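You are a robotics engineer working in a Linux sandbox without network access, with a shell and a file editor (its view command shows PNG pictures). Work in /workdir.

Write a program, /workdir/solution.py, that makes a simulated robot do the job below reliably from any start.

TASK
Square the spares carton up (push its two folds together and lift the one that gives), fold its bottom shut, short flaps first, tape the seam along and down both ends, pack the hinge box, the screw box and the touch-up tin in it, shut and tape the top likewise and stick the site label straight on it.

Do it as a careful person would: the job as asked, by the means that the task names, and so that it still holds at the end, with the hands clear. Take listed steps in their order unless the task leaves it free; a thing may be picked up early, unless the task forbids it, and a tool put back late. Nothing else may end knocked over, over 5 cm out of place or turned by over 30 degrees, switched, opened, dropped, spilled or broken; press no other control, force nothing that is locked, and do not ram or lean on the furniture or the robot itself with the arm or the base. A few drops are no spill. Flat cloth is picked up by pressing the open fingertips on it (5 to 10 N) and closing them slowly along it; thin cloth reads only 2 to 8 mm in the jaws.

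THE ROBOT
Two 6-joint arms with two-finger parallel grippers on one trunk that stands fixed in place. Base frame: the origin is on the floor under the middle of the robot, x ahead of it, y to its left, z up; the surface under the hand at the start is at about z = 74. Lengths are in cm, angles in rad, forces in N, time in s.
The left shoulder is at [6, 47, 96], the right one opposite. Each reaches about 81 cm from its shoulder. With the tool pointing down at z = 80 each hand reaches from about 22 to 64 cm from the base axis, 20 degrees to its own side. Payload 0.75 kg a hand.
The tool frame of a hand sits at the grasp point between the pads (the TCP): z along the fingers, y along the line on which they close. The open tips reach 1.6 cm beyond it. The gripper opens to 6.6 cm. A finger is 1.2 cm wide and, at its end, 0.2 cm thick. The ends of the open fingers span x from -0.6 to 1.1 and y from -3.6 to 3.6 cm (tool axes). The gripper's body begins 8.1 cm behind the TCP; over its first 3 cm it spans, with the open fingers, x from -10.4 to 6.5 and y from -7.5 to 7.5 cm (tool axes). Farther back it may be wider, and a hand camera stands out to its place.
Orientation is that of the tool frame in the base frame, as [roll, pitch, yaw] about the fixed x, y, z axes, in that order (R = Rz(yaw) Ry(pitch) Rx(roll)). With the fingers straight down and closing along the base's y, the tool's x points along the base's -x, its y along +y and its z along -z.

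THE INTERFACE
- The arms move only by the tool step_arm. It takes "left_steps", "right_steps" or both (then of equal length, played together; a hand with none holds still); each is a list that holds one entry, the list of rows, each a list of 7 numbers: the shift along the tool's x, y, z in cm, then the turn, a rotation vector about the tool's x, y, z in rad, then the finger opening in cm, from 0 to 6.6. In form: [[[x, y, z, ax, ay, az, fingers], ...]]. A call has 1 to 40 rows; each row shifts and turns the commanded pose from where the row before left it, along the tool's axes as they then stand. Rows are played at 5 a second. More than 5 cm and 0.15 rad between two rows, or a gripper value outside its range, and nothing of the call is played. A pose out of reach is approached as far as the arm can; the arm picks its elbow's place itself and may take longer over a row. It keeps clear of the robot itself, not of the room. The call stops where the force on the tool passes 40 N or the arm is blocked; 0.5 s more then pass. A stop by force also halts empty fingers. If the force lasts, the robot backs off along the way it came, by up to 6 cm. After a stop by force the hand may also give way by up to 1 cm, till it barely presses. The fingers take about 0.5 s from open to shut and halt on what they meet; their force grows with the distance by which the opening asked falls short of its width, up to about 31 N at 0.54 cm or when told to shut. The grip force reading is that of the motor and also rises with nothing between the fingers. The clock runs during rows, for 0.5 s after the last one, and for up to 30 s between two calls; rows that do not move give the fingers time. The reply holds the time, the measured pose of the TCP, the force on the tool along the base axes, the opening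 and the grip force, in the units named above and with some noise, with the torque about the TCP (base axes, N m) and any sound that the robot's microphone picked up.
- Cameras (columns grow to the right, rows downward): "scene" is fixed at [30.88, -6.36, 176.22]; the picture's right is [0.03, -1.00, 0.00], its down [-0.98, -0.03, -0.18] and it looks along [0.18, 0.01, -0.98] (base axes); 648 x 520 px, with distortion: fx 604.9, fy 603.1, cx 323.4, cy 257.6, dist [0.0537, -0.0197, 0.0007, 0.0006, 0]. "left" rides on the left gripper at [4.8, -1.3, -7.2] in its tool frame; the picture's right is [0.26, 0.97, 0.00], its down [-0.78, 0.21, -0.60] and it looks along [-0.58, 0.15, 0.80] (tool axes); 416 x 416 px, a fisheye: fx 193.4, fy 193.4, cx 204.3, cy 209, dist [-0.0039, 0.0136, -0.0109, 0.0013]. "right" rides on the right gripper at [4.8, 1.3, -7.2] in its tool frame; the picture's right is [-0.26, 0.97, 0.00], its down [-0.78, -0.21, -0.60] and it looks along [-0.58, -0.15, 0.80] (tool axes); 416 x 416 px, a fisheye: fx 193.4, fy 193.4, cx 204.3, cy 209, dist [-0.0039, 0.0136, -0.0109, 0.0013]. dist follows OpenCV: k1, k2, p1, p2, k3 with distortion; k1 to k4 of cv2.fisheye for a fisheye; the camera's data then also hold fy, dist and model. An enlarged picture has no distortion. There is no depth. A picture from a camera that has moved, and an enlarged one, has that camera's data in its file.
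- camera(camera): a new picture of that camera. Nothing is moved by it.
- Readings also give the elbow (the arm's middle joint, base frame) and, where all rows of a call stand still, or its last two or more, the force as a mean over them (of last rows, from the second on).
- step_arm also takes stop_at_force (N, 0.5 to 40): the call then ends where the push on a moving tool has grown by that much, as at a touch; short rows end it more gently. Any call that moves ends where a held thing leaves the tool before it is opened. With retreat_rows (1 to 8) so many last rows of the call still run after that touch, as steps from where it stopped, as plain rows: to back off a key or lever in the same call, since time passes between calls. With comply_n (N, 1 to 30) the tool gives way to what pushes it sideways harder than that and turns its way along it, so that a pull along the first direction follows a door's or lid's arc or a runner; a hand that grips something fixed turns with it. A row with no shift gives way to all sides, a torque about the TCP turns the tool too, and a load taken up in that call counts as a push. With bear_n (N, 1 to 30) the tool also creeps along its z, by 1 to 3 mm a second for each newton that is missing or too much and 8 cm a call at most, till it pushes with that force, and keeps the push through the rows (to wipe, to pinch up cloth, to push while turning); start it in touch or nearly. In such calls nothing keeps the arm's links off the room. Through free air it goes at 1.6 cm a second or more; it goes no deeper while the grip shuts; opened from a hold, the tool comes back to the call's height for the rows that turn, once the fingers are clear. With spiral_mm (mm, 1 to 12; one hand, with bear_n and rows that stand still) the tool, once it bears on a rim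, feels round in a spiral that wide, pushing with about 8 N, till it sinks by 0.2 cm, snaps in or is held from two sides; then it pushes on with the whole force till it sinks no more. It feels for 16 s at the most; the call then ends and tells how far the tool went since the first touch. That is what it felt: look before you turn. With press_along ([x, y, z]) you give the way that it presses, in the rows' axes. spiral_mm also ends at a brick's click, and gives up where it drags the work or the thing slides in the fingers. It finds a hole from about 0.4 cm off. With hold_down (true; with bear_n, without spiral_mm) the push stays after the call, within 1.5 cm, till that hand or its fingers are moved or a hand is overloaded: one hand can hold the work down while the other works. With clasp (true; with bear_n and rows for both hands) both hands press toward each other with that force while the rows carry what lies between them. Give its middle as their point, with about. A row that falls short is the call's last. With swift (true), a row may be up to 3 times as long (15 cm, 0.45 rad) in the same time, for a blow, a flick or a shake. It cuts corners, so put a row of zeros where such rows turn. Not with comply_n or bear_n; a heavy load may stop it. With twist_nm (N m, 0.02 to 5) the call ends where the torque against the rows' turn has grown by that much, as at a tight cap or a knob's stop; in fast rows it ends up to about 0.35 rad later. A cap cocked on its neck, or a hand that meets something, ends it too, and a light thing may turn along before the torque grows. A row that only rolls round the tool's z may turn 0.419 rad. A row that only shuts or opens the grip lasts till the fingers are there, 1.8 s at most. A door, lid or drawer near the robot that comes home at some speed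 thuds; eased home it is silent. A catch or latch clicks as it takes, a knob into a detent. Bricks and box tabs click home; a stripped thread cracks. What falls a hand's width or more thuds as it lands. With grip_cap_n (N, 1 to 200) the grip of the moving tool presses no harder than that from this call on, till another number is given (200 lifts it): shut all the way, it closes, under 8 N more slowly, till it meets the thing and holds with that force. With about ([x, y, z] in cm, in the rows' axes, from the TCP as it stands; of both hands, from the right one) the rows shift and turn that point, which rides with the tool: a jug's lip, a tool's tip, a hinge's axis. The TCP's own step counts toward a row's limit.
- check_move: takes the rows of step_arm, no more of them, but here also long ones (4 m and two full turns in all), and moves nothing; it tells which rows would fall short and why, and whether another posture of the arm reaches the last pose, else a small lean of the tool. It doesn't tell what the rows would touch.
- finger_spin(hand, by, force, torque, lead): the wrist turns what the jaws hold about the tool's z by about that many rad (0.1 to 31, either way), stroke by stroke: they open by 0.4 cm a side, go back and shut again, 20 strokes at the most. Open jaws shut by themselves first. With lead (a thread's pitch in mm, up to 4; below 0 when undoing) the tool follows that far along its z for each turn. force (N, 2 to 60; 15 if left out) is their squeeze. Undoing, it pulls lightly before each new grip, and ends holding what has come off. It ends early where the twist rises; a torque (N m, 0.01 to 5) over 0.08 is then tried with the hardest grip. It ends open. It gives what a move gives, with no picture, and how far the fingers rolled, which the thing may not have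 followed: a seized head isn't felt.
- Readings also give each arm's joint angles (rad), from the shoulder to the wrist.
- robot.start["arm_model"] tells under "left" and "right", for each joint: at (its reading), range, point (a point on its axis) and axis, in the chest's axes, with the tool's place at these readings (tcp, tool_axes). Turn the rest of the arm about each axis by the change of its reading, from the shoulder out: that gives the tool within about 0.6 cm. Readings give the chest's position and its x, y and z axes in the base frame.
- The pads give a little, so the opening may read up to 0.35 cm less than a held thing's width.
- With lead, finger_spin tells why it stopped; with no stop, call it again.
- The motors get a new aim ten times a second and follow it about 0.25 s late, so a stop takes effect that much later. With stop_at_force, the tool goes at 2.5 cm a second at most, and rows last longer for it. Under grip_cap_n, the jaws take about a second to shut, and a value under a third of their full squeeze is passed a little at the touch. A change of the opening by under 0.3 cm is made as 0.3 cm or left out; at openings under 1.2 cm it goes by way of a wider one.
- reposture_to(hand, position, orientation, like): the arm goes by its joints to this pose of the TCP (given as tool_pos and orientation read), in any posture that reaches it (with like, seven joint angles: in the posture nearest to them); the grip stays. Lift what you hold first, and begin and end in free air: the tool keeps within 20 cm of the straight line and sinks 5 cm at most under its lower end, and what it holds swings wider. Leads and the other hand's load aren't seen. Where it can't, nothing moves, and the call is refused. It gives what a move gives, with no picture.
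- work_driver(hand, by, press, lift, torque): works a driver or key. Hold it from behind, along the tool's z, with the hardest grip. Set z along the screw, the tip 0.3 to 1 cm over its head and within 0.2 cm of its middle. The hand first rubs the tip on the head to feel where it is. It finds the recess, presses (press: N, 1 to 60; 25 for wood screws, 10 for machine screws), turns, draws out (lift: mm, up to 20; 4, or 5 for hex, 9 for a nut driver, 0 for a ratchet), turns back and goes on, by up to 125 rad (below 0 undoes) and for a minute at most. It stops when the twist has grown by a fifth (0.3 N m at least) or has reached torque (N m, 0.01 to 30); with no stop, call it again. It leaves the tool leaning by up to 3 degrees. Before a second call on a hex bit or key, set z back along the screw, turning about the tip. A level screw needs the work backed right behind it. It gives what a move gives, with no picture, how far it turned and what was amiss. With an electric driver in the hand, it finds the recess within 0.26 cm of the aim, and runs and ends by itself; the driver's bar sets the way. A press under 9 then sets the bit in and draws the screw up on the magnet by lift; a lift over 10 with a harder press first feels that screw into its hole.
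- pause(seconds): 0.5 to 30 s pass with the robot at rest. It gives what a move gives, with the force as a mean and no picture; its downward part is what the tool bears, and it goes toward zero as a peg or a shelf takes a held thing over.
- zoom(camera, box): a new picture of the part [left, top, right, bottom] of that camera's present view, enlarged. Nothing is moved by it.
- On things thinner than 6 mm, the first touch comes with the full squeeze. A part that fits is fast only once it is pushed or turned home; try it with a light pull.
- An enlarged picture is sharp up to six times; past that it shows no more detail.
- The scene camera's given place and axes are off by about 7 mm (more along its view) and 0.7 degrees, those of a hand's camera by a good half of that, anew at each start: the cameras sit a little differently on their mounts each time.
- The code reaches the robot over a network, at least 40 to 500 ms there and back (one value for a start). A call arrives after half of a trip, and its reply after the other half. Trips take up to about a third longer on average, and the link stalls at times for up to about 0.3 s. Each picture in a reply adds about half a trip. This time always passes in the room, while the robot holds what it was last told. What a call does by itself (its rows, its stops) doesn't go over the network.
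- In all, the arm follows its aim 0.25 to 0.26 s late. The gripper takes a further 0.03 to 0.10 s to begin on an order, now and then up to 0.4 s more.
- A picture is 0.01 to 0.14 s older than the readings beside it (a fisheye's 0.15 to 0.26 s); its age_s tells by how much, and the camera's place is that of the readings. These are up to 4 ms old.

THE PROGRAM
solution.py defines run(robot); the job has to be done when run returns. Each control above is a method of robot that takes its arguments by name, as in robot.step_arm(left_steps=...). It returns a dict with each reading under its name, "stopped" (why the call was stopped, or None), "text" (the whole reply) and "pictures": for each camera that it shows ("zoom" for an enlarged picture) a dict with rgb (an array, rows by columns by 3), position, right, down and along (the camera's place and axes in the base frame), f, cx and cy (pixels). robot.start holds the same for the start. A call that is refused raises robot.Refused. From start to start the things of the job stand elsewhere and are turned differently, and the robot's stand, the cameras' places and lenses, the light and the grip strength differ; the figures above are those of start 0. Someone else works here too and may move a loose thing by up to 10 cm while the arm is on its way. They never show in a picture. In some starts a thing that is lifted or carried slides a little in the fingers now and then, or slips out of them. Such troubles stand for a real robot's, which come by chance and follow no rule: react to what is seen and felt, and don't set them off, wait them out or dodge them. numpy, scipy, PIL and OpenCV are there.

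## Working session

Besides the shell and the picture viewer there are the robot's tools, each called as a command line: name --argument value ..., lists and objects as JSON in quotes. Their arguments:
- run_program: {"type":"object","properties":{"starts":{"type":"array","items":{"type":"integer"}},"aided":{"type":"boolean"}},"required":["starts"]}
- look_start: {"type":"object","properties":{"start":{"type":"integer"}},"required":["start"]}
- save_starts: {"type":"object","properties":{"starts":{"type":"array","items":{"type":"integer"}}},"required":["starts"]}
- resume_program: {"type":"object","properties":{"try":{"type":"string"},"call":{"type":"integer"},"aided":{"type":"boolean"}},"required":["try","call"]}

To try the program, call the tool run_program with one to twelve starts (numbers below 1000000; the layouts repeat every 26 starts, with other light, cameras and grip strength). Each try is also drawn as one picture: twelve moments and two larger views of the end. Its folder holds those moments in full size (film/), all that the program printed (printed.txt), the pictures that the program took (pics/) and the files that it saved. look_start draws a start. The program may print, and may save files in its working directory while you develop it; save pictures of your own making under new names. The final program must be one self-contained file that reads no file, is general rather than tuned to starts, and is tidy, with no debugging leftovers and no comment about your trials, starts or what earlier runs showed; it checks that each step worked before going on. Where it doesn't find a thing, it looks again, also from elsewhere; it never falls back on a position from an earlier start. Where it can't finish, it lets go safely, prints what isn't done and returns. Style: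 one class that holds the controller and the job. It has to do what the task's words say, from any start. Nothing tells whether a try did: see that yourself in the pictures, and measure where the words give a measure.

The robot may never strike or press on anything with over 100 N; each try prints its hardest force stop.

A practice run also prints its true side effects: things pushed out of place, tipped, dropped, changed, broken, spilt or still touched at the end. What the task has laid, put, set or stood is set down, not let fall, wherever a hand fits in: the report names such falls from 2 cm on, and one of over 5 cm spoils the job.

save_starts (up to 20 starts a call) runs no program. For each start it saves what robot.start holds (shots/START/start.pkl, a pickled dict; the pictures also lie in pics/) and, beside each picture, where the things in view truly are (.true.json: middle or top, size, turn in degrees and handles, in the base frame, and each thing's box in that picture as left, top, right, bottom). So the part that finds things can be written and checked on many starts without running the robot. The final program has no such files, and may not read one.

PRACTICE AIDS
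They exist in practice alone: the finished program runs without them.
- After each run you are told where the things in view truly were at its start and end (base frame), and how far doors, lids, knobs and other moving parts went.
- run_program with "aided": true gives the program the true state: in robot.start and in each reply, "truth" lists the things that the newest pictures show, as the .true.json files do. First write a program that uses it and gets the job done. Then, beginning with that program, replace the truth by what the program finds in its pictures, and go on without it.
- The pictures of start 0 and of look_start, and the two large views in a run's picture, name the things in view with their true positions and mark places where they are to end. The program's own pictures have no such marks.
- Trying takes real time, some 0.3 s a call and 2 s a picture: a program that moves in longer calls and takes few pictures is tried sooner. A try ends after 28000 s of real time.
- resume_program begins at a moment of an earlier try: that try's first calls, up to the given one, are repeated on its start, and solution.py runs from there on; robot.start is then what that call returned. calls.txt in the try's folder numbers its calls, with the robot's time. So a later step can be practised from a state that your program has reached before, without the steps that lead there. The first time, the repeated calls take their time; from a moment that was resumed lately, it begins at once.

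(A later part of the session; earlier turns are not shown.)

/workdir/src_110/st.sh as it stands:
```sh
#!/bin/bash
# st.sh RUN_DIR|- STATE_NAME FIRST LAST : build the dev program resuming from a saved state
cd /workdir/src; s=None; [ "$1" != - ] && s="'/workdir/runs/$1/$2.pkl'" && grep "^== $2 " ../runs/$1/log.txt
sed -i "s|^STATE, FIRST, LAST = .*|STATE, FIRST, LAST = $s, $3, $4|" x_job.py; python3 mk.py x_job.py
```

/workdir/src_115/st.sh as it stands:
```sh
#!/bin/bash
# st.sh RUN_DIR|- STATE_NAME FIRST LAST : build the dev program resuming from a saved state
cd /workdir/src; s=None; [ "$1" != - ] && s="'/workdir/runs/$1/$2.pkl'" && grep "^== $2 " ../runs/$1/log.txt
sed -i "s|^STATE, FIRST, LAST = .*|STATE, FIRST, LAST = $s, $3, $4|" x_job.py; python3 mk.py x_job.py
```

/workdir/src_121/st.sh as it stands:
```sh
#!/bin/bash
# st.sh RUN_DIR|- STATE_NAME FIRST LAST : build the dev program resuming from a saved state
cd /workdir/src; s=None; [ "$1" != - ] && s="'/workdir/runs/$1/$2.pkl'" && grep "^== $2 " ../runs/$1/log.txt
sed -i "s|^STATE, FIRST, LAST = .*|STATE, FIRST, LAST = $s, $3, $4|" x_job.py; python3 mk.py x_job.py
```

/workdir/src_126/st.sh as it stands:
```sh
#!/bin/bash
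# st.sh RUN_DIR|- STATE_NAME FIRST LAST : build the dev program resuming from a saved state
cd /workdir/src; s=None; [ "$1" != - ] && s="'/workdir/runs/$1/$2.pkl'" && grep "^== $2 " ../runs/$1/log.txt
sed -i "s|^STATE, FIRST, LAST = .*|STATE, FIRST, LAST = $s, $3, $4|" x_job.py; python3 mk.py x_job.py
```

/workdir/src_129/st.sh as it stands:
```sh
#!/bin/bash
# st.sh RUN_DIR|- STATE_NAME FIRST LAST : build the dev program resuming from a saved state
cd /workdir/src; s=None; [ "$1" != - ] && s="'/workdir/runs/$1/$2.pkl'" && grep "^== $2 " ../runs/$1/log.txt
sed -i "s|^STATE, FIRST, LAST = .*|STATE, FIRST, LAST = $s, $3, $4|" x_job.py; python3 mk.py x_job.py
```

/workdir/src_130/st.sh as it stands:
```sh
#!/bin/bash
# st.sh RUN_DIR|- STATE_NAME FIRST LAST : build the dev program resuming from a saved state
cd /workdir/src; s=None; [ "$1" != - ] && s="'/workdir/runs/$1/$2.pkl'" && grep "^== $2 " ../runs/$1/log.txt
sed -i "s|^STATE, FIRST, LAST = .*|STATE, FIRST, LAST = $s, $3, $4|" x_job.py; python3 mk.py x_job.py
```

View /tmp/a.png

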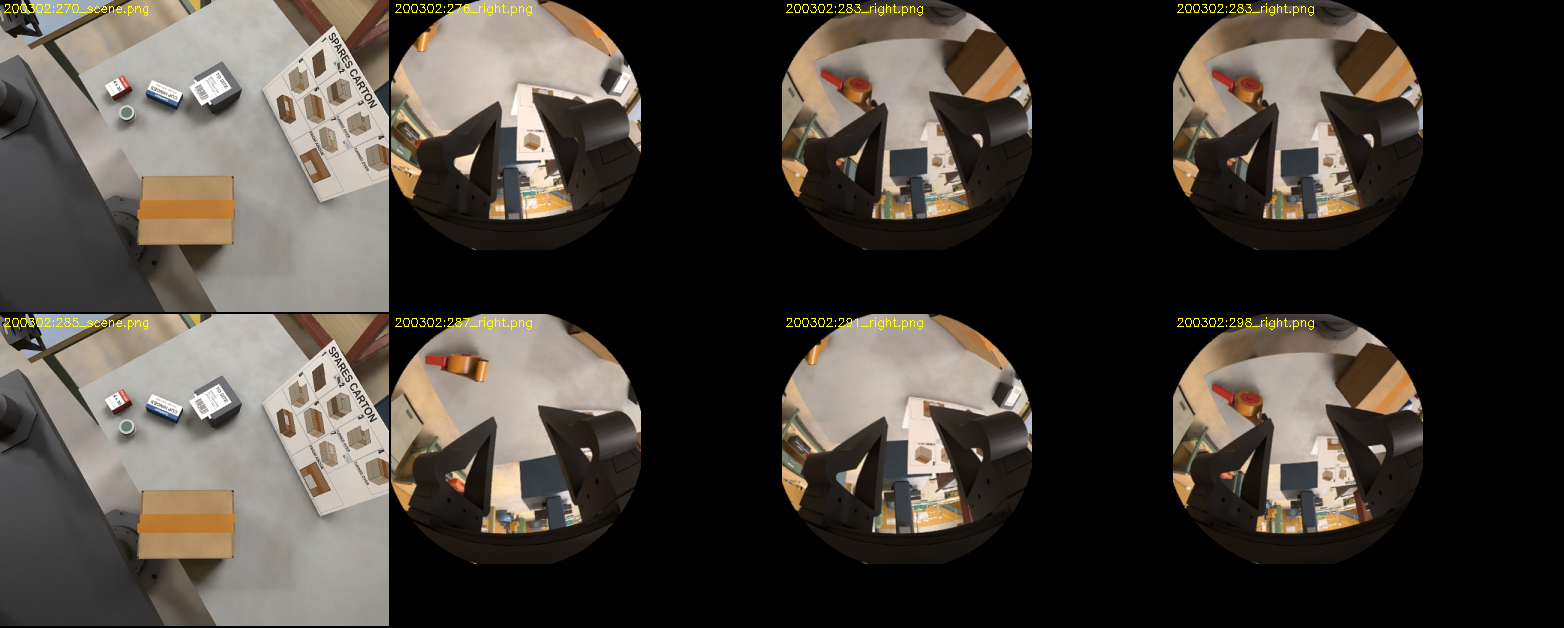

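```bash
cd /workdir/src; cat 55_finding.py; sed -n '/^def gun_grip/,/^def taking/p' 25_scripts.py | head -150
```

```text
    # ------------------------------------------------------------ finding the things

    def note(self, name, spot):
        self.spots[name] = np.array(spot, float)
        self.obstacles['carton' if name in CARTON else name] = bulk(name, spot)
        if name in CARTON:
            self.state = name

    def seek(self, name, spot, views, reach=12, search=False):
        """Looks for a thing at a spot, then within reach (cm) of there; gives how well it fits, and where."""
        def fitted(guess):
            spots, shares = self.fit(views, {name: guess}, (2, 1.2, 0.7, 0.4, 0.3))
            return shares[name], spots[name]
        result = (0, None) if search else fitted(spot)
        if result[0] > 0.8:
            return result
        return max(result, fitted(self.match(views, name, spot, reach, TURNS.get(name, range(-24, 25, 6)))[1]), key=lambda pair: pair[0])

    def find(self, name, views, reach=12, search=False):
        share, spot = self.seek(name, self.spots[name], views, reach, search)
        found = share > (0.4 if self.errors['scene'].any() else 0.2)
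        if found:
            self.note(name, spot)
        return found

    def identify(self):
        """Finds the carton, and with that in which of its possible states it is."""
        views, guesses = self.looks(self.state), [(state, self.spots[state]) for state in self.possible or [self.state]]
        guesses += [(state, np.r_[spot[:3], corner]) for state, spot in guesses if state == 'lying' for corner in (20, 45)]
        share, spot, state = max(((*self.seek(*guess, views), guess[0]) for guess in guesses), key=lambda fit: fit[0])
        if self.possible == tuple(RIM):
            shut = self.shows('lit card', app(placed(spot, RIM['inverted']), [(x, y, 0) for x in range(-9, 10) for y in (-5, 0, 5)])) > 0.85
            state = 'inverted' if shut else 'upright'
            share, spot = self.seek(state, np.r_[spot[:3], self.spots[state][3:]], views)
        if share > 0.5:
            self.note(state, spot)
        else:
            self.locate(state)
        self.possible = ()
        return state

    def withdraw(self, *hands):
        for hand in hands or HANDS:
            if np.abs(self.q[hand] - self.rest[hand]).max() > 0.1:
                self.travel(hand, self.rest[hand], speed=25)

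    def resting(self, hand, camera):
        """A posture to wait in, in which the arm hides little of the bench from a camera at this place."""
        bench = grid(np.arange(26, 60, 2), np.arange(-34, 20, 2), TABLE + 8)
        postures = [REST + [turn, lean, -lean, 0, 0, 0] for lean in (0, -0.3) for turn in (0, -0.4, -0.8, 0.3)]
        return min(postures, key=lambda q: hidden(camera, bench, self.balls(hand, q) + [0, 0, 0, 1.5]).mean() + 0.03 * norm(q - REST))

    def above(self, hand, place):
        """The pose from which a hand's camera looks down on a place, past its fingers."""
        way = (place - shoulder(hand)) * [1, 1, 0]
        wrist = shoulder(hand) + np.clip(norm(way) - 4, 24, 45) * unit(way) + 33 * Z
        return back(pose(wrist, axes(place - wrist, -way)), -HAND)

    def locate(self, name, guess=None, reach=12):
        """Finds a thing from where the hands are or, failing that, with a hand's camera from over it and from either side."""
        if guess is not None:
            self.note(name, guess)
        if self.find(name, self.looks(name), reach):
            return self.spots[name]
        hand = 'left' if self.spots[name][1] > -5 and not self.push['left'].any() or self.load['right']['weight'] else 'right'
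        self.withdraw(hand)
        views = [self.look('scene')]
        for step in (0 * X, 10 * X - 15 * Y, 10 * X + 15 * Y):
            self.travel(hand, self.above(hand, placed(self.spots[name])[:3, 3] + step))
            views.append(self.look(hand))
            if self.find(name, views, 2 * reach):
                return self.spots[name]
        raise RuntimeError(f'the {name} {"carton " * (name in CARTON)}is not to be seen')

    def shows(self, colour, points):
        """The share of this colour at those of the points that the latest views can see; 0.5 if they see none."""
        maps, weights = self.overhead(self.latest, np.array([points]), [colour])
        return np.average(maps[colour], weights=weights.sum(axis=0)) if weights.max() > 1 else 0.5

    def confirm(self, colour, points, complaint):
        if self.shows(colour, points) < 0.35:
            raise RuntimeError(complaint)

    def approach(self, name, script, camera=None):
        """Plays a script's first, free steps, following the thing if it has been moved meanwhile; gives the script as it then stands.

        If a hand's camera is named, the hand closes in by one more step, and the script is aimed by that camera alone.
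        """
        for _ in range(4):
            before, steps = self.spots[name], script()
            hands = [hand for step in steps[:2] for hand in HANDS if step.get('free') and hand in step]
            self.play(steps, 0, len(hands) + bool(camera))
            if self.find(name, [self.look(camera)] if camera else self.looks(name)) and change(self.spots[name], before) < 1.5:
                self.note(name, self.spots[name] if camera else before)
                return script()
            self.withdraw(*hands)
            if change(self.locate(name, before), before) < 1:
                self.play(script(), 0, len(hands))
                return script()
        raise RuntimeError('the work does not keep still')

    def sights(self, hand, target):
        """Postures, as unlike as can be, from which a hand's camera sees the target."""
        found, random = [], np.random.default_rng(0)
        heading, other = math.degrees(math.atan2(*(target - shoulder(hand))[1::-1])), self.balls(OTHER[hand], self.q[OTHER[hand]])
        for _ in range(600):
            wrist = shoulder(hand) + Rz(heading + random.uniform(-35, 35)) @ [random.uniform(28, 56), 0, random.uniform(4, 30)]
            R = axes(target - wrist, -Rz(heading)[:, 0]) @ Rz(random.uniform(-100, 100)) @ Ry(random.uniform(-5, 30)) @ Rx(random.uniform(-25, 25))
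            q, spare = ik(hand, pose(wrist + HAND * R[:, 2], R))
            if spare > 2 and self.room(hand, q) > 0.3 and q[4] > 0.4:
                balls = self.balls(hand, q)
                if min(gap(balls, obstacle) for obstacle in self.obstacles.values()) > 3 and gap_between(balls, other) > 5:
                    found.append(q)
        chosen = [self.q[hand]]
        for _ in range(9):
            chosen.append(max(found, key=lambda q: norm((q - np.array(chosen)) * [2, 2, 2, 1, 1.5, 0.7]).min()))
        for i in range(1, 9):
            chosen[i:] = sorted(chosen[i:], key=lambda q: np.abs(q - chosen[i - 1]).max())
        return chosen[1:]

    def survey(self):
        """Looks at the bench from many sides, to find all things and how far the joints and cameras are off."""
        self.obstacles['unknown'] = block(pose([60, 0, 78]), [200, 200, 12]) + block(pose([80, -15, 90]), [40, 80, 26])
        self.spots = {name: np.array(middle, float) for name, (middle, _) in SEARCH.items()}
        camera = np.array(self.robot.start['pictures']['scene']['position'])
        self.obstacles['camera'] = block(pose(camera), [8, 8, 8])
        self.rest = {hand: self.resting(hand, camera) for hand in HANDS}
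        self.withdraw()
        views = [self.look('scene')]
        if not self.find('flat', views, SEARCH['flat'][1], True):
            self.locate('flat')
        first = self.spots['flat']
        for hand in HANDS:
            for q in self.sights(hand, app(placed(first), [0, -8.5, 1])):
                self.travel(hand, q, speed=25)
                views.append(self.look(hand))
            for x, y in ((42, 22), (50, 32)) if hand == 'left' else ((48, -52),):
                self.travel(hand, pose([x, y, 100], DOWN @ Ry(10)), speed=25)
                views.append(self.look(hand))
            self.withdraw(hand)
        if norm((self.locate('flat') - first) * [1, 1, 0.3]) > 1.2:
            raise RuntimeError('the carton was moved during the survey')
        spots, shares = self.fit(views, {'flat': first}, (5, 4, 3, 2, 1.2, 0.7, 0.4), calibrate=True)
        if shares['flat'] < 0.3:
            raise RuntimeError('the views do not agree')
        self.note('flat', spots['flat'])
        for name in ('label', 'gun', *GOODS):
            if not self.find(name, views, SEARCH[name][1], True):
                self.locate(name, reach=SEARCH[name][1])
        things = {name: self.spots[name] for name in ('flat', 'label', 'gun', *GOODS)}
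        for name, spot in self.fit(views, things, (0.7, 0.4, 0.3), calibrate=True)[0].items():
            self.note(name, spot)
        self.note('leaflet', self.match(views, 'leaflet', self.spots['leaflet'], SEARCH['leaflet'][1], TURNS['leaflet'])[1])
        front = self.table_edge(views, grid(np.arange(39, 19, -0.25), np.arange(-60, 30, 0.5), TABLE), 0.09)[0]
        left = self.table_edge(views, grid(np.arange(front + 2, 72, 0.5), np.arange(24, 50, 0.25), TABLE).swapaxes(0, 1), 0.2)[1]
        self.edges = (front, left)
        del self.obstacles['unknown']
def gun_grip(turn=0):
    """The hand on the gun's handle, close to the roll, in the gun's frame."""
    return pose(HANDLE, Rz(turn) @ Rx(180))


def tipped(spot, roll, up=0):
    """The gun rolled on to its edge and drawn within reach. Lifted flat, it would swing nose down between the pads."""
    way = (shoulder('right') - placed(spot)[:3, 3]) * [1, 1, 0]
    step = abs(sin(roll)) * (6.1 * Z + max(0, norm(way) - 44) * unit(way)) + up * Z
    return shifted(placed(spot) @ pose((HANDLE - Rx(roll) @ HANDLE) * Y, Rx(roll)), step)


def clutching(spot, grip):
    """The right hand comes down well clear of the gun's roll, moves up to it and takes the handle."""
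    def hand(up, short):
        return placed(spot, TABLE + up) @ pose(-short * X) @ grip
    return [dict(right=hand(10, 0.7), jaws={'right': 5.5}, free=True), dict(right=hand(6, 0.7), speed=8, settle=['right']),
            dict(right=hand(0, 0.7), speed=8, stop_at_force=18), dict(right=hand(0, 0), speed=2),
            dict(jaws={'right': 0}, wait=3, grip_cap_n=200)]


def fetching(spot, turn, roll):
    """Takes the gun, rolls it on to its edge and lifts it."""
    grip = gun_grip(turn)
    return [*clutching(spot, grip),
            dict(right=[tipped(spot, share * roll) @ grip for share in (0.25, 0.5, 0.75, 1)] + [tipped(spot, roll, 8) @ grip], speed=8, load=gun_load(grip))]


def shunting(start, end, turn, pitch, roll):
    """Slides the gun over the table by its handle. Leaning, the hand reaches farther."""
    grip = pose(HANDLE + [-1, 0, abs(roll) / 25], Rx(roll) @ Ry(-pitch) @ Rz(turn) @ Rx(180))
    way = [placed(spot, TABLE + 0.2 + 6 * abs(sin(roll))) @ grip for spot in np.linspace(start, end, 7)]
    return [*clutching(start, grip),
            dict(right=way[0], speed=8), dict(right=way[1:], speed=8, load=dict(NO_LOAD, balls=gun_load(grip)['balls'])),
            dict(right=placed(end) @ grip, speed=8, load=NO_LOAD),
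            dict(jaws={'right': 4.5}, wait=3),
            dict(right=placed(end, TABLE + 10) @ grip)]


def returning(spot, grip, roll):
    """Lays the gun down where it was."""
    up = max(0, HANDLE[2] - grip[2, 3])
    return [dict(right=tipped(spot, roll, 8) @ grip, free=True),
            dict(right=[tipped(spot, share * roll, up + 0.3) @ grip for share in (1, 0.75, 0.5, 0.25, 0)], speed=8),
            dict(right=tipped(spot, 0, up) @ grip, load=NO_LOAD),
            dict(jaws={'right': 3.8}, wait=3),
            dict(right=tipped(spot, 0, 10) @ grip)]


def gun_load(grip):
    held = inv(grip)
    return {'balls': carried(held, GUN_BALLS), 'point': app(held, ROLLER), 'weight': 3.5, 'middle': app(held, [2, 0, 2.9]), 'dip': 0.4}


def taking(name, spot, hold, draw, tilt):
```

```bash
cd /workdir; python3 - <<'E'
import cv2,numpy as np
ims=[]
for n,b in (('283',(40,80,200,200)),('287',(30,30,190,150)),('289',(0,0,416,312)),('256',(0,0,416,312))):
    im=cv2.imread(f'runs/139_start200302/pics/{n}_right.png')[b[1]:b[3],b[0]:b[2]]
    ims.append(cv2.resize(im,(480,360),interpolation=cv2.INTER_CUBIC))
cv2.imwrite('/tmp/a.png',np.vstack([np.hstack(ims[:2]),np.hstack(ims[2:])]))
E
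```

```text
(no output)
```

View /tmp/a.png

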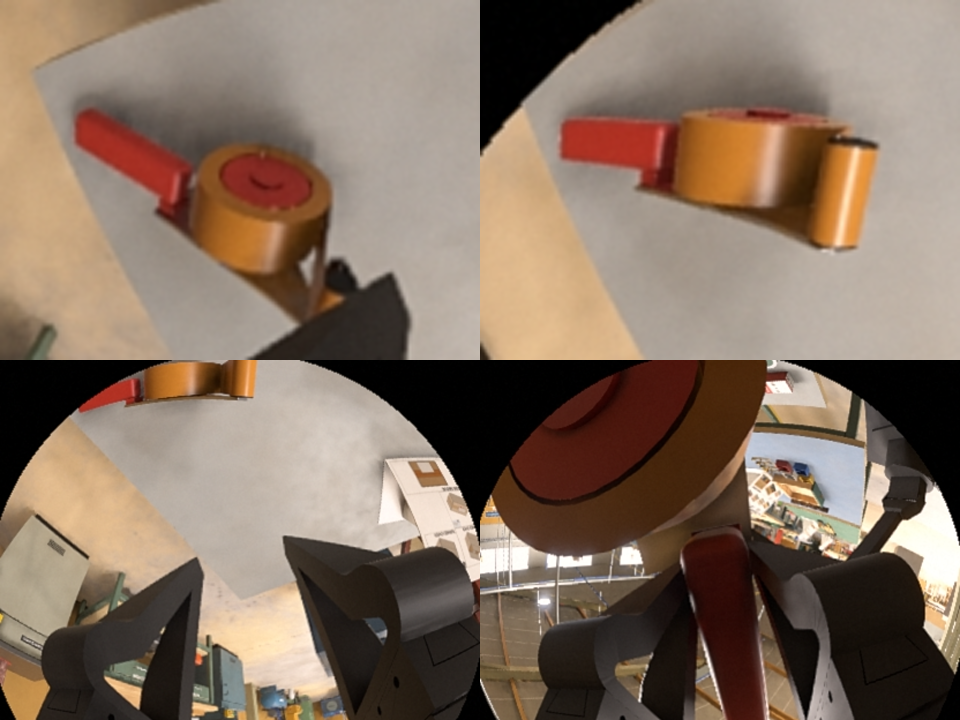

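```bash
cd /workdir; grep -l "right hand): the held thing left" runs/*/log.txt runs/*/printed.txt 2>/dev/null | sed 's|runs/||; s|/.*||' | sort -u | tr '\n' ' '; echo; for f in $(grep -l "right hand): the held thing left" runs/*/log.txt); do echo $f; grep -A14 "NOTE.*right hand): the held thing left" $f | grep -E "NOTE|find gun|^\[" | sed -n '1,2p;$p' | cut -c1-170; done | head -60; cd src; grep -n "GUN_BALLS\|^ROLLER\|^TWISTS\|^LEANS\|^NEAR_GUN\|ROLLS" 10_geom.py 25_scripts.py | cut -c1-220
```

```text
090_start70 099_start39 101_start33 104_start50 110_start130 110_start134 115_start146 115_start149 126_start30288 126_start69637 128_start30288 139_start200302 139_start237038 139_start392456 
runs/090_start70/log.txt
  NOTE 214 stopped in row 22 (right hand): the held thing left the tool; the commanded pose is now the measured one
[214] lay_gun_down:1776 R p[ 40.9 -51.4  87.8] e[0. 0. 0.] F[-0.  0. -0.] w0.0 roller [-33.6  24.2  -5. ] aim [-33.6  24.2  -5. ] s-4
  find gun FAILED share [0. 0.] [ 43.1 -45.7  31.5] true [ 83.6 -41.3 155. ]
runs/099_start39/log.txt
  NOTE 239 stopped in row 10 (right hand): the held thing left the tool; the commanded pose is now the measured one
[239] take_gun:1971 R p[ 49.5 -47.6  79.3] e[0. 0. 0.] F[ 1. -0. -0.] w0.0 roller [-39.9  11.1 -15.4] aim [-39.9  11.1 -15.4] s-4
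[250] take_gun:1965 R p[ 57.6 -46.9  86.1] e[-0.4  0.1 -0.2] F[ 2. -1.  2.] w5.49
runs/101_start33/log.txt
  NOTE 276 stopped in row 3 (right hand): the held thing left the tool; the commanded pose is now the measured one
[276] lay_gun_down:2003 R p[ 42.2 -56.1  86.6] e[0. 0. 0.] F[ 0.  0. -1.] w0.0 roller [-42.2  25.8  -9.2] aim [-42.2  25.8  -9.2] s-1
[287] take_gun:1978 R p[ 42.7 -55.   86.1] e[ 0.2  0.4 -0.2] F[ 6. -1. -1.] w5.51
runs/104_start50/log.txt
  NOTE 452 stopped in row 1 (right hand): the held thing left the tool; the commanded pose is now the measured one
[452] lay_gun_down:1991 R p[ 46.2 -48.6  89.5] e[0. 0. 0.] F[ 0.  1. -1.] w0.0 roller [-40.8  20.4   8.5] aim [-40.8  20.4   8.5] s0
[464] peek:2419 L p[23.9  3.4 90.2] e[ 0.  -0.1 -0.2] F[-3.  6.  1.] w6.6
runs/110_start130/log.txt
  NOTE 214 stopped in row 12 (right hand): the held thing left the tool; the commanded pose is now the measured one
[214] take_gun:1980 R p[ 46.7 -54.7  79.3] e[0. 0. 0.] F[ 2. -1. -1.] w0.0 roller [-46.3  21.4 -16. ] aim [-46.3  21.4 -16. ] s-3
[224] tape:2035 L p[32.5 -8.  94.6] e[ 0.1  0.  -0.1] F[ 1. -3. 28.] w4.58
runs/110_start134/log.txt
  NOTE 218 stopped in row 17 (right hand): the held thing left the tool; the commanded pose is now the measured one
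[218] take_gun:1980 R p[ 47.4 -48.9  87.7] e[0. 0. 0.] F[-2.  1. -0.] w0.0 roller [-42.8  18.   -7.5] aim [-42.8  18.   -7.5] s-3
[553] peek:2428 L p[23.8  3.4 90.1] e[-0.2  0.1 -0.3] F[-2.  6.  0.] w6.59
runs/115_start146/log.txt
  NOTE 264 stopped in row 35 (right hand): the held thing left the tool; the commanded pose is now the measured one
[264] lay_gun_down:2000 R p[ 38.  -59.7  86.9] e[0. 0. 0.] F[-0.  2.  0.] w0.0 roller [-38.1  28.8  -9. ] aim [-38.1  28.8  -9. ] s-0
  find gun  share [0.38 0.87] [ 40.1 -55.8  -3.9] true [ 39.8 -56.3  -5. ]
runs/115_start149/log.txt
  NOTE 530 stopped in row 37 (right hand): the held thing left the tool; the commanded pose is now the measured one
[530] lay_gun_down:2000 R p[ 39.7 -59.2  86.8] e[0. 0. 0.] F[ 0.  1. -1.] w0.0 roller [-41.7  28.6  -0.7] aim [-41.7  28.6  -0.7] s-1
  find gun  share [0.17 0.94] [ 49.8 -49.8  25.6] true [ 49.3 -49.8  25. ]
runs/126_start30288/log.txt
  NOTE 378 stopped in row 39 (right hand): the held thing left the tool; the commanded pose is now the measured one
[378] lay_gun_down:2020 R p[ 45.6 -48.2  90. ] e[0. 0. 0.] F[-1. -0. -1.] w0.0 roller [-45.5  33.7   1. ] aim [-45.5  33.7   1. ] s-1
[390] taped:2097 L p[ 12.6  -2.6 103. ] e[-0.6 -0.1 -0.6] F[ 0.  7. -3.] w6.59
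runs/126_start69637/log.txt
  NOTE 469 stopped in row 10 (right hand): the held thing left the tool; the commanded pose is now the measured one
[469] tape:2057 R p[ 55.1 -67.   96.8] e[0. 0. 0.] F[-1.  1. -0.] w0.0 roller [-63.6  37.6  14.6] aim [-63.6  37.6  14.6] s-16
[478] inspect:1901 R p[ 42.  -18.2 109. ] e[ 0.1  0.1 -0.1] F[-6. -5. -4.] w6.61
runs/128_start30288/log.txt
  NOTE 497 stopped in row 12 (right hand): the held thing left the tool; the commanded pose is now the measured one
[497] take_gun:2023 R p[ 47.4 -48.3  82.5] e[0. 0. 0.] F[ 1.  0. -0.] w0.0 roller [-32.7  46.8  -4.8] aim [-32.7  46.8  -4.8] s-7
[505] inspect:1925 R p[ 37.2  -8.3 109.3] e[-0.1  0.3 -0.2] F[-5. -6. -4.] w6.59
25_scripts.py:11:ROLLER = np.array([14.1, -5.2, 3.1])
25_scripts.py:12:GUN_BALLS = np.array([(3.65, 0.9, 2.9, 6), (10.5, -2.5, 2.9, 2.9), (14.1, -5.2, 1.5, 1.4), (14.1, -5.2, 4.7, 1.4), (-13.5, -1.75, 2.8, 1.9)])
25_scripts.py:15:ROLLS = (72, -72, 62, -62, 50, -50)  # how far the gun may be rolled before it is lifted
25_scripts.py:16:TWISTS = (0, 5, -5, 10, -10, 15, -15)  # and how far it may be turned on the table
25_scripts.py:18:LEANS = ((0, 0), (30, 0), (0, 20), (0, -20), (30, 25), (30, -25))  # of the hand that slides the gun: along its handle and across
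25_scripts.py:19:NEAR_GUN = ('plate', 'carton', 'leaflet')
25_scripts.py:416:    return {'balls': carried(held, GUN_BALLS), 'point': app(held, ROLLER), 'weight': 3.5, 'middle': app(held, [2, 0, 2.9]), 'dip': 0.4}
```

```bash
cd /workdir/src; ./st.sh - - 0 7
```

```text
(no output)
```

run_program --starts '[484923,200302,509840]' --aided true

```text
start 484923: the program ran to its end; ended at 596 s after 286 calls; force stops 0; side effects: site tape gun is still touched; picture: runs/141_start484923/film.png
truly, at the start (base frame, cm): hinge box middle [42.7, 7.1, 75.8], turned 93.0 degrees; spares carton inside top [48.6, -24.8, 82.8], turned -126.0 degrees; screw box middle [35.7, -7.7, 75.9], turned -65.0 degrees; touch-up tin middle [32.4, 5.1, 76.0], turned 14.0 degrees; site label middle [55.9, 1.4, 81.5], turned -95.0 degrees; spares carton back wall middle [42.2, -41.1, 75.2], turned to 178.0 degrees (shut 90.0, open 0.0); spares carton back top flap middle [49.8, -46.6, 75.2], turned to 0.0 degrees (shut 90.0, open 0.0); spares carton back bottom flap middle [34.6, -35.6, 75.2], turned to 0.0 degrees (shut 90.0, open 0.0); spares carton right bottom flap middle [32.8, -38.6, 74.5], turned to -0.0 degrees (shut 90.0, open 0.0); spares carton left wall middle [54.3, -24.5, 74.9], turned to 2.0 degrees (shut 90.0, open 0.0); spares carton front top flap middle [59.8, -32.9, 74.2], turned to 0.0 degrees (shut 90.0, open 0.0); spares carton front bottom flap middle [44.6, -21.9, 74.2], turned to 0.0 degrees (shut 90.0, open 0.0); spares carton left top flap middle [61.5, -29.9, 74.9], turned to 0.0 degrees (shut 90.0, open 0.0); spares carton left bottom flap middle [47.0, -19.2, 74.9], turned to 0.0 degrees (shut 90.0, open 0.0); label feeder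 middle [58.5, 1.2, 77.7], turned -95.0 degrees; red tape gun middle [53.3, -69.6, 76.9], turned 9.0 degrees
truly, at the end (base frame, cm): spares carton middle [33.4, -18.0, 87.6], turned -32.0 degrees; hinge box middle [53.8, 23.5, 75.8], turned 0.0 degrees; spares carton inside top [38.0, -10.7, 92.1], turned -32.0 degrees; screw box middle [31.6, 25.6, 75.9], turned -90.0 degrees; touch-up tin middle [41.7, 25.8, 76.0], turned 14.0 degrees; site label middle [55.9, 1.5, 81.5], turned -96.0 degrees; red tape gun middle [20.4, 0.3, 116.1], turned -39.0 degrees; spares carton back bottom flap middle [40.8, -7.3, 92.7], turned to 90.3 degrees (shut 90.0, open 0.0); spares carton left bottom flap middle [31.5, -6.7, 92.3], turned to 90.0 degrees (shut 90.0, open 0.0); spares carton back wall middle [43.1, -3.6, 87.6], turned to 91.9 degrees (shut 90.0, open 0.0); spares carton front bottom flap middle [35.7, -14.4, 92.7], turned to 90.2 degrees (shut 90.0, open 0.0); spares carton left wall middle [27.9, -4.3, 87.6], turned to 88.1 degrees (shut 90.0, open 0.0); spares carton right bottom flap middle [44.9, -14.9, 92.3], turned to 90.0 degrees (shut 90.0, open 0.0); spares carton right wall middle [48.5, -17.3, 87.6], turned to 88.1 degrees (shut 90.0, open 0.0); spares carton left top flap middle [28.0, -4.4, 78.7], turned to 1.2 degrees (shut 90.0, open 0.0); spares carton front top flap middle [33.3, -18.1, 78.3], turned to -0.9 degrees (shut 90.0, open 0.0)
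truly, parts that move: spares carton back wall turns from 90 (shut) to 0 (open) degrees: 178 at the start, 45 to 178 on the way, 91.9 at the end; spares carton back top flap turns from 90 (shut) to 0 (open) degrees: 0 at the start, -0.5 to 5.2 on the way, 0.9 at the end; spares carton back bottom flap turns from 90 (shut) to 0 (open) degrees: 0 at the start, -0.8 to 90.3 on the way, 90.3 at the end; spares carton right bottom flap turns from 90 (shut) to 0 (open) degrees: -0 at the start, -31.3 to 138.5 on the way, 90 at the end; spares carton left wall turns from 90 (shut) to 0 (open) degrees: 2 at the start, 2 to 135 on the way, 88.1 at the end; spares carton front top flap turns from 90 (shut) to 0 (open) degrees: 0 at the start, -2.7 to 13.3 on the way, -0.9 at the end; spares carton front bottom flap turns from 90 (shut) to 0 (open) degrees: 0 at the start, -2.7 to 90.3 on the way, 90.2 at the end; spares carton left top flap turns from 90 (shut) to 0 (open) degrees: 0 at the start, 0 to 4.1 on the way, 1.2 at the end

start 200302: the program ran to its end; ended at 456 s after 233 calls; force stops 0; side effects: site carton back bottom is still touched; site carton front bottom is still touched; picture: runs/141_start200302/film.png
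truly, at the start (base frame, cm): spares carton middle [45.5, -7.0, 74.2], turned -79.0 degrees; hinge box middle [51.6, 26.9, 75.8], turned 124.0 degrees; spares carton inside top [41.1, -7.9, 82.8], turned -79.0 degrees; screw box middle [42.2, 13.2, 75.9], turned -167.0 degrees; touch-up tin middle [37.6, 27.2, 76.0], turned -78.0 degrees; site label middle [64.6, 18.8, 81.5], turned -90.0 degrees; spares carton left bottom flap middle [36.0, -5.3, 74.9], turned to 0.0 degrees (shut 90.0, open 0.0); spares carton front bottom flap middle [36.3, -8.8, 74.2], turned to 0.0 degrees (shut 90.0, open 0.0); spares carton left wall middle [44.8, -3.5, 74.9], turned to 2.0 degrees (shut 90.0, open 0.0); spares carton back bottom flap middle [39.7, -25.5, 75.2], turned to 0.0 degrees (shut 90.0, open 0.0); label feeder middle [67.2, 18.8, 77.7], turned -90.0 degrees; spares carton back wall middle [48.9, -23.6, 75.2], turned to 178.0 degrees (shut 90.0, open 0.0); spares carton left top flap middle [53.6, -1.8, 74.9], turned to 0.0 degrees (shut 90.0, open 0.0); spares carton front top flap middle [54.7, -5.1, 74.2], turned to 0.0 degrees (shut 90.0, open 0.0)
truly, at the end (base frame, cm): spares carton middle [33.5, -18.1, 87.6], turned -32.0 degrees; hinge box middle [51.6, 26.9, 75.8], turned 124.0 degrees; spares carton inside top [38.0, -10.8, 92.1], turned -32.0 degrees; screw box middle [39.6, 37.2, 75.9], turned -89.0 degrees; touch-up tin middle [37.6, 27.2, 76.0], turned -78.0 degrees; site label middle [64.6, 18.8, 81.5], turned -90.0 degrees; spares carton left bottom flap middle [31.5, -6.9, 92.3], turned to 89.7 degrees (shut 90.0, open 0.0); spares carton front bottom flap middle [35.7, -14.5, 92.8], turned to 89.2 degrees (shut 90.0, open 0.0); spares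 carton back bottom flap middle [40.8, -7.4, 92.8], turned to 89.2 degrees (shut 90.0, open 0.0); spares carton left wall middle [27.9, -4.5, 87.6], turned to 87.9 degrees (shut 90.0, open 0.0); spares carton back wall middle [43.1, -3.7, 87.6], turned to 92.1 degrees (shut 90.0, open 0.0); spares carton right bottom flap middle [45.0, -14.9, 92.3], turned to 89.7 degrees (shut 90.0, open 0.0); spares carton left top flap middle [27.9, -4.5, 78.7], turned to -0.0 degrees (shut 90.0, open 0.0); spares carton front top flap middle [33.5, -18.1, 78.3], turned to 1.2 degrees (shut 90.0, open 0.0); spares carton right wall middle [48.6, -17.3, 87.6], turned to 87.9 degrees (shut 90.0, open 0.0); spares carton right top flap middle [48.6, -17.4, 78.7], turned to -0.1 degrees (shut 90.0, open 0.0)
truly, parts that move: spares carton left bottom flap turns from 90 (shut) to 0 (open) degrees: 0 at the start, -17.7 to 137.4 on the way, 89.7 at the end; spares carton front bottom flap turns from 90 (shut) to 0 (open) degrees: 0 at the start, -3.5 to 90.3 on the way, 89.2 at the end; spares carton left wall turns from 90 (shut) to 0 (open) degrees: 2 at the start, 2 to 135 on the way, 87.9 at the end; spares carton back bottom flap turns from 90 (shut) to 0 (open) degrees: 0 at the start, -0.6 to 90.3 on the way, 89.2 at the end; spares carton back wall turns from 90 (shut) to 0 (open) degrees: 178 at the start, 45 to 178 on the way, 92.1 at the end; spares carton left top flap turns from 90 (shut) to 0 (open) degrees: 0 at the start, 0 to 0 on the way, -0 at the end; spares carton front top flap turns from 90 (shut) to 0 (open) degrees: 0 at the start, -1.7 to 1.5 on the way, 1.2 at the end; spares carton back top flap turns from 90 (shut) to 0 (open) degrees: 0 at the start, 0 to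 4.8 on the way, 0.7 at the end

start 509840: the program ran to its end; ended at 590 s after 293 calls; force stops 0; side effects: site tape gun is still touched; picture: runs/141_start509840/film.png
truly, at the start (base frame, cm): spares carton middle [39.3, -18.7, 74.2], turned -63.0 degrees; hinge box middle [47.2, 8.5, 75.8], turned 71.0 degrees; spares carton inside top [35.3, -20.7, 82.8], turned -63.0 degrees; screw box middle [38.0, 4.7, 75.9], turned 178.0 degrees; touch-up tin middle [33.2, 17.1, 76.0], turned 60.0 degrees; site label middle [60.2, 9.5, 81.5], turned -90.0 degrees; spares carton left bottom flap middle [29.7, -19.7, 74.9], turned to 0.0 degrees (shut 90.0, open 0.0); spares carton left wall middle [37.7, -15.6, 74.9], turned to 2.0 degrees (shut 90.0, open 0.0); spares carton front bottom flap middle [30.9, -23.0, 74.2], turned to 0.0 degrees (shut 90.0, open 0.0); spares carton left top flap middle [45.7, -11.5, 74.9], turned to 0.0 degrees (shut 90.0, open 0.0); spares carton front top flap middle [47.6, -14.5, 74.2], turned to 0.0 degrees (shut 90.0, open 0.0); label feeder middle [62.8, 9.5, 77.7], turned -90.0 degrees; spares carton back bottom flap middle [38.6, -38.1, 75.2], turned to 0.0 degrees (shut 90.0, open 0.0); spares carton back wall middle [47.0, -33.9, 75.2], turned to 178.0 degrees (shut 90.0, open 0.0); spares carton back top flap middle [55.3, -29.6, 75.2], turned to 0.0 degrees (shut 90.0, open 0.0)
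truly, at the end (base frame, cm): spares carton middle [32.9, -17.9, 87.6], turned -32.0 degrees; hinge box middle [56.5, 26.1, 75.8], turned 180.0 degrees; spares carton inside top [37.5, -10.5, 92.1], turned -32.0 degrees; screw box middle [35.6, 27.6, 75.9], turned -91.0 degrees; touch-up tin middle [45.7, 35.5, 76.0], turned 60.0 degrees; site label middle [60.2, 9.5, 81.5], turned -90.0 degrees; red tape gun middle [20.1, 1.1, 115.3], turned -38.0 degrees; spares carton back bottom flap middle [40.1, -7.0, 92.7], turned to 90.3 degrees (shut 90.0, open 0.0); spares carton left bottom flap middle [30.9, -6.5, 92.3], turned to 90.0 degrees (shut 90.0, open 0.0); spares carton back wall middle [42.4, -3.3, 87.6], turned to 91.4 degrees (shut 90.0, open 0.0); spares carton front bottom flap middle [35.2, -14.2, 92.7], turned to 90.2 degrees (shut 90.0, open 0.0); spares carton left wall middle [27.3, -4.2, 87.6], turned to 88.6 degrees (shut 90.0, open 0.0); spares carton right bottom flap middle [44.4, -14.7, 92.3], turned to 90.0 degrees (shut 90.0, open 0.0); spares carton right wall middle [48.0, -17.0, 87.6], turned to 88.6 degrees (shut 90.0, open 0.0); spares carton left top flap middle [27.4, -4.2, 78.7], turned to 1.3 degrees (shut 90.0, open 0.0); spares carton front top flap middle [33.0, -17.8, 78.3], turned to 0.8 degrees (shut 90.0, open 0.0)
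truly, parts that move: spares carton left bottom flap turns from 90 (shut) to 0 (open) degrees: 0 at the start, -17.9 to 138 on the way, 90 at the end; spares carton left wall turns from 90 (shut) to 0 (open) degrees: 2 at the start, 2 to 135 on the way, 88.6 at the end; spares carton front bottom flap turns from 90 (shut) to 0 (open) degrees: 0 at the start, -2.8 to 90.3 on the way, 90.2 at the end; spares carton left top flap turns from 90 (shut) to 0 (open) degrees: 0 at the start, 0 to 1.4 on the way, 1.3 at the end; spares carton front top flap turns from 90 (shut) to 0 (open) degrees: 0 at the start, -4.4 to 8.2 on the way, 0.8 at the end; spares carton back bottom flap turns from 90 (shut) to 0 (open) degrees: 0 at the start, -1.5 to 90.3 on the way, 90.3 at the end; spares carton back wall turns from 90 (shut) to 0 (open) degrees: 178 at the start, 45 to 178 on the way, 91.4 at the end; spares carton back top flap turns from 90 (shut) to 0 (open) degrees: 0 at the start, 0 to 6.2 on the way, 2 at the end
```

```bash
cd /workdir; grep -h -A1 "^== 2 " runs/141_start484923/log.txt | cut -c1-500; sed -n '/#### 4 stand_up/,/#### 5/p' runs/141_start484923/log.txt | cut -c1-220 | head -24; grep -E "^==|TROUBLE|FAILED" runs/141_start*/log.txt | cut -c1-150
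```

```text
== 2 call 52 t 120
(np.float64(25.25), np.float64(30.75)) {'gun': array([ 53.77, -68.79,   9.45]), ('shut', 'inverted'): array([ 38., -11., 148.]), ('shut', 'upright'): array([ 40.69, -11.62, 145.54]), 'square': array([ 43.23, -17.27,   0.13,   8.22]), ('crease', 'inverted'): array([ 38.17,  -4.86,  88.68,  33.39, -15.51,   0.52]), 'flip': array([ 35.13, -10.  , 172.25]), ('crease', 'upright'): array([39.3 , -1.88, 90.18])}
#### 4 stand_up t=291 cpu=23 mem=220
[140] stand_up:1945 R p[ 42.  -45.8  82.2] e[0.3 0.1 0.2] F[ 1. -1.  2.] w5.97
  find lying  share [0.94] [ 43.2 -26.8  -0.5  73.6] true [ 43.1 -27.5  -1.   73.6]
[143] stand_up:1945 R p[ 41.9 -36.2  82. ] e[ 0.1 -0.1 -0. ] F[-4.  1.  2.] w5.97
[144] review:1929 R p[ 31.1 -41.2 111.1] e[ 0.1  0.3 -0.1] F[ 1.  0. -4.] w5.97
  find lying  share [0.94] [ 43.3 -17.3  -0.1  74.1] true [ 43.3 -17.8  -1.   74. ]
[147] stand_up:1948 L p[29.2 -6.3 83.6] e[ 1.1  0.2 -0.6] F[-2.  9.  2.] w3.51
[148] stand_up:1948 R p[ 28.3 -31.1  84.1] e[ 0.2 -0.2  0. ] F[-0.  0.  2.] w3.47
  find lying  share [0.89] [ 43.1 -17.3  -0.1  74.3] true [ 43.3 -17.8  -1.   74. ]
[152] transform:1919 L p[32.1 -6.8 80.3] e[-0.5 -0.1  0. ] F[-2.  9.  2.] w3.51 R p[ 32.7 -30.9  80.3] e[0.2 0.2 0.2] F[-3. -2.  3.] w3.47
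[153] transform:1919 L p[32.2 -6.8 80.3] e[-0.4 -0.1  0. ] F[-2.  6.  2.] w0.23 R p[ 32.8 -31.   80.3] e[0.3 0.1 0.2] F[-2. -2.  1.] w0.27
[154] transform:1919 L p[32.1 -6.7 82.6] e[-0.6 -0.2  0.2] F[  2. -11.  -5.] w0.23 R p[ 32.7 -32.8  82.6] e[0.1 0.2 0.2] F[ 2.  5. -5.] w0.27
[156] transform:1919 L p[35.2  9.2 99.3] e[-0.7 -0.1 -0. ] F[ 9. -9. -1.] w0.23 R p[ 35.6 -19.   99.3] e[ 0.1  0.2 -0.1] F[-7. -2. -2.] w0.31
[157] transform:1919 L p[35.3  7.7 98.9] e[-0.6 -0.1  0.4] F[-8.  6.  3.] w0.23 R p[ 35.7 -17.8  98.5] e[ 0.3 -0.2  0.1] F[-7. -7.  1.] w0.27
[158] transform:1919 L p[35.4  7.8 98.4] e[-0.5  0.  -0. ] F[-10.   8.  -3.] w3.94 R p[ 35.6 -17.7  98.4] e[ 0.2 -0.1 -0.1] F[-5. -4. -1.] w3.98
[159] transform:1919 L p[ 35.4   8.3 104.2] e[-0.5  0.   0.2] F[10. -9.  4.] w3.94 R p[ 35.5 -18.1 104.1] e[0.1 0.  0.2] F[7. 4. 2.] w3.98
[160] transform:1921 L p[ 31.   41.6 110.3] e[-0.6  0.2 -0.6] F[ 4. -2.  4.] w3.94
[161] transform:1921 R p[ 31.2 -41.4 111.1] e[ 0.2  0.1 -0.1] F[4. 1. 4.] w3.98
  identify inverted [('lying', np.float64(0.05)), ('lying', np.float64(0.09)), ('inverted', np.float64(0.74)), ('inverted', np.float64(0.74)), ('lying', np.float64(0.1)), ('lying', np.float64(0.2)), ('lying', np.float64(
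       T bbf=0 fbf=0 lbf=-6 rbf=-12 rtf=-1 lw=89 rw=89 | inside [39.5, -5.3, 92.1] y-90.0 tNone | spares [30.9, -5.3, 87.6] y-90.0 t90
== 5 call 163 t 347
#### 5 fold_shorts t=347 cpu=28 mem=220
runs/141_start200302/log.txt:== 1 call 50 t 107
runs/141_start200302/log.txt:== 2 call 50 t 107
runs/141_start200302/log.txt:== 3 call 63 t 139
runs/141_start200302/log.txt:== 4 call 101 t 213
runs/141_start200302/log.txt:== 5 call 117 t 248
runs/141_start200302/log.txt:== 6 call 129 t 273
runs/141_start200302/log.txt:== 6t call 178 t 378
runs/141_start200302/log.txt:TROUBLE a move ended early: stopped in row 11 (right hand): the held thing left the tool; the commanded pose is now the m
runs/141_start200302/log.txt:  find gun FAILED share [0.1  0.22] [ 57.  -47.   -2.4] true [ 41.9 -43.6  19. ]
runs/141_start200302/log.txt:  find gun FAILED share [0.1  0.23] [ 57.  -47.   -2.4] true [ 41.9 -43.6  19. ]
runs/141_start200302/log.txt:  find gun FAILED share [0.1  0.23] [ 57.  -47.   -2.4] true [ 41.9 -43.6  19. ]
runs/141_start200302/log.txt:  find gun FAILED share [0.1  0.23] [ 57.  -47.   -2.4] true [ 41.9 -43.6  19. ]
runs/141_start200302/log.txt:TROUBLE the gun is not to be seen [('let_go', 2256), ('locate', 1643)]
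runs/141_start200302/log.txt:  find gun FAILED share [0.07 0.28] [ 57.  -47.   -2.4] true [ 41.9 -43.6  19. ]
runs/141_start200302/log.txt:  find gun FAILED share [0.   0.22] [ 57.  -47.   -2.4] true [ 41.9 -43.6  19. ]
runs/141_start200302/log.txt:  find gun FAILED share [0.   0.22] [ 57.  -47.   -2.4] true [ 41.9 -43.6  19. ]
runs/141_start200302/log.txt:  find gun FAILED share [0.   0.22] [ 57.  -47.   -2.4] true [ 41.9 -43.6  19. ]
runs/141_start200302/log.txt:TROUBLE the gun is not to be seen [('let_go', 2256), ('locate', 1643)]
runs/141_start200302/log.txt:  find gun FAILED share [0.08 0.26] [ 57.  -47.   -2.4] true [ 41.9 -43.6  19. ]
runs/141_start200302/log.txt:  find gun FAILED share [0.07 0.24] [ 57.  -47.   -2.4] true [ 41.9 -43.6  19. ]
runs/141_start200302/log.txt:  find gun FAILED share [0.07 0.24] [ 57.  -47.   -2.4] true [ 41.9 -43.6  19. ]
runs/141_start200302/log.txt:  find gun FAILED share [0.07 0.24] [ 57.  -47.   -2.4] true [ 41.9 -43.6  19. ]
runs/141_start200302/log.txt:TROUBLE the gun is not to be seen [('let_go', 2256), ('locate', 1643)]
runs/141_start200302/log.txt:FAILED repeatedly
runs/141_start484923/log.txt:== 1 call 52 t 120
runs/141_start484923/log.txt:== 2 call 52 t 120
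runs/141_start484923/log.txt:== 3 call 91 t 199
runs/141_start484923/log.txt:== 4 call 139 t 291
runs/141_start484923/log.txt:== 5 call 163 t 347
runs/141_start484923/log.txt:== 6 call 191 t 397
runs/141_start484923/log.txt:== 6t call 240 t 496
runs/141_start484923/log.txt:== 7 call 286 t 596
runs/141_start509840/log.txt:== 1 call 50 t 105
runs/141_start509840/log.txt:== 2 call 50 t 105
runs/141_start509840/log.txt:== 3 call 95 t 195
runs/141_start509840/log.txt:== 4 call 152 t 300
runs/141_start509840/log.txt:== 5 call 167 t 337
runs/141_start509840/log.txt:== 6 call 193 t 387
runs/141_start509840/log.txt:== 6t call 242 t 484
runs/141_start509840/log.txt:== 7 call 293 t 590
```

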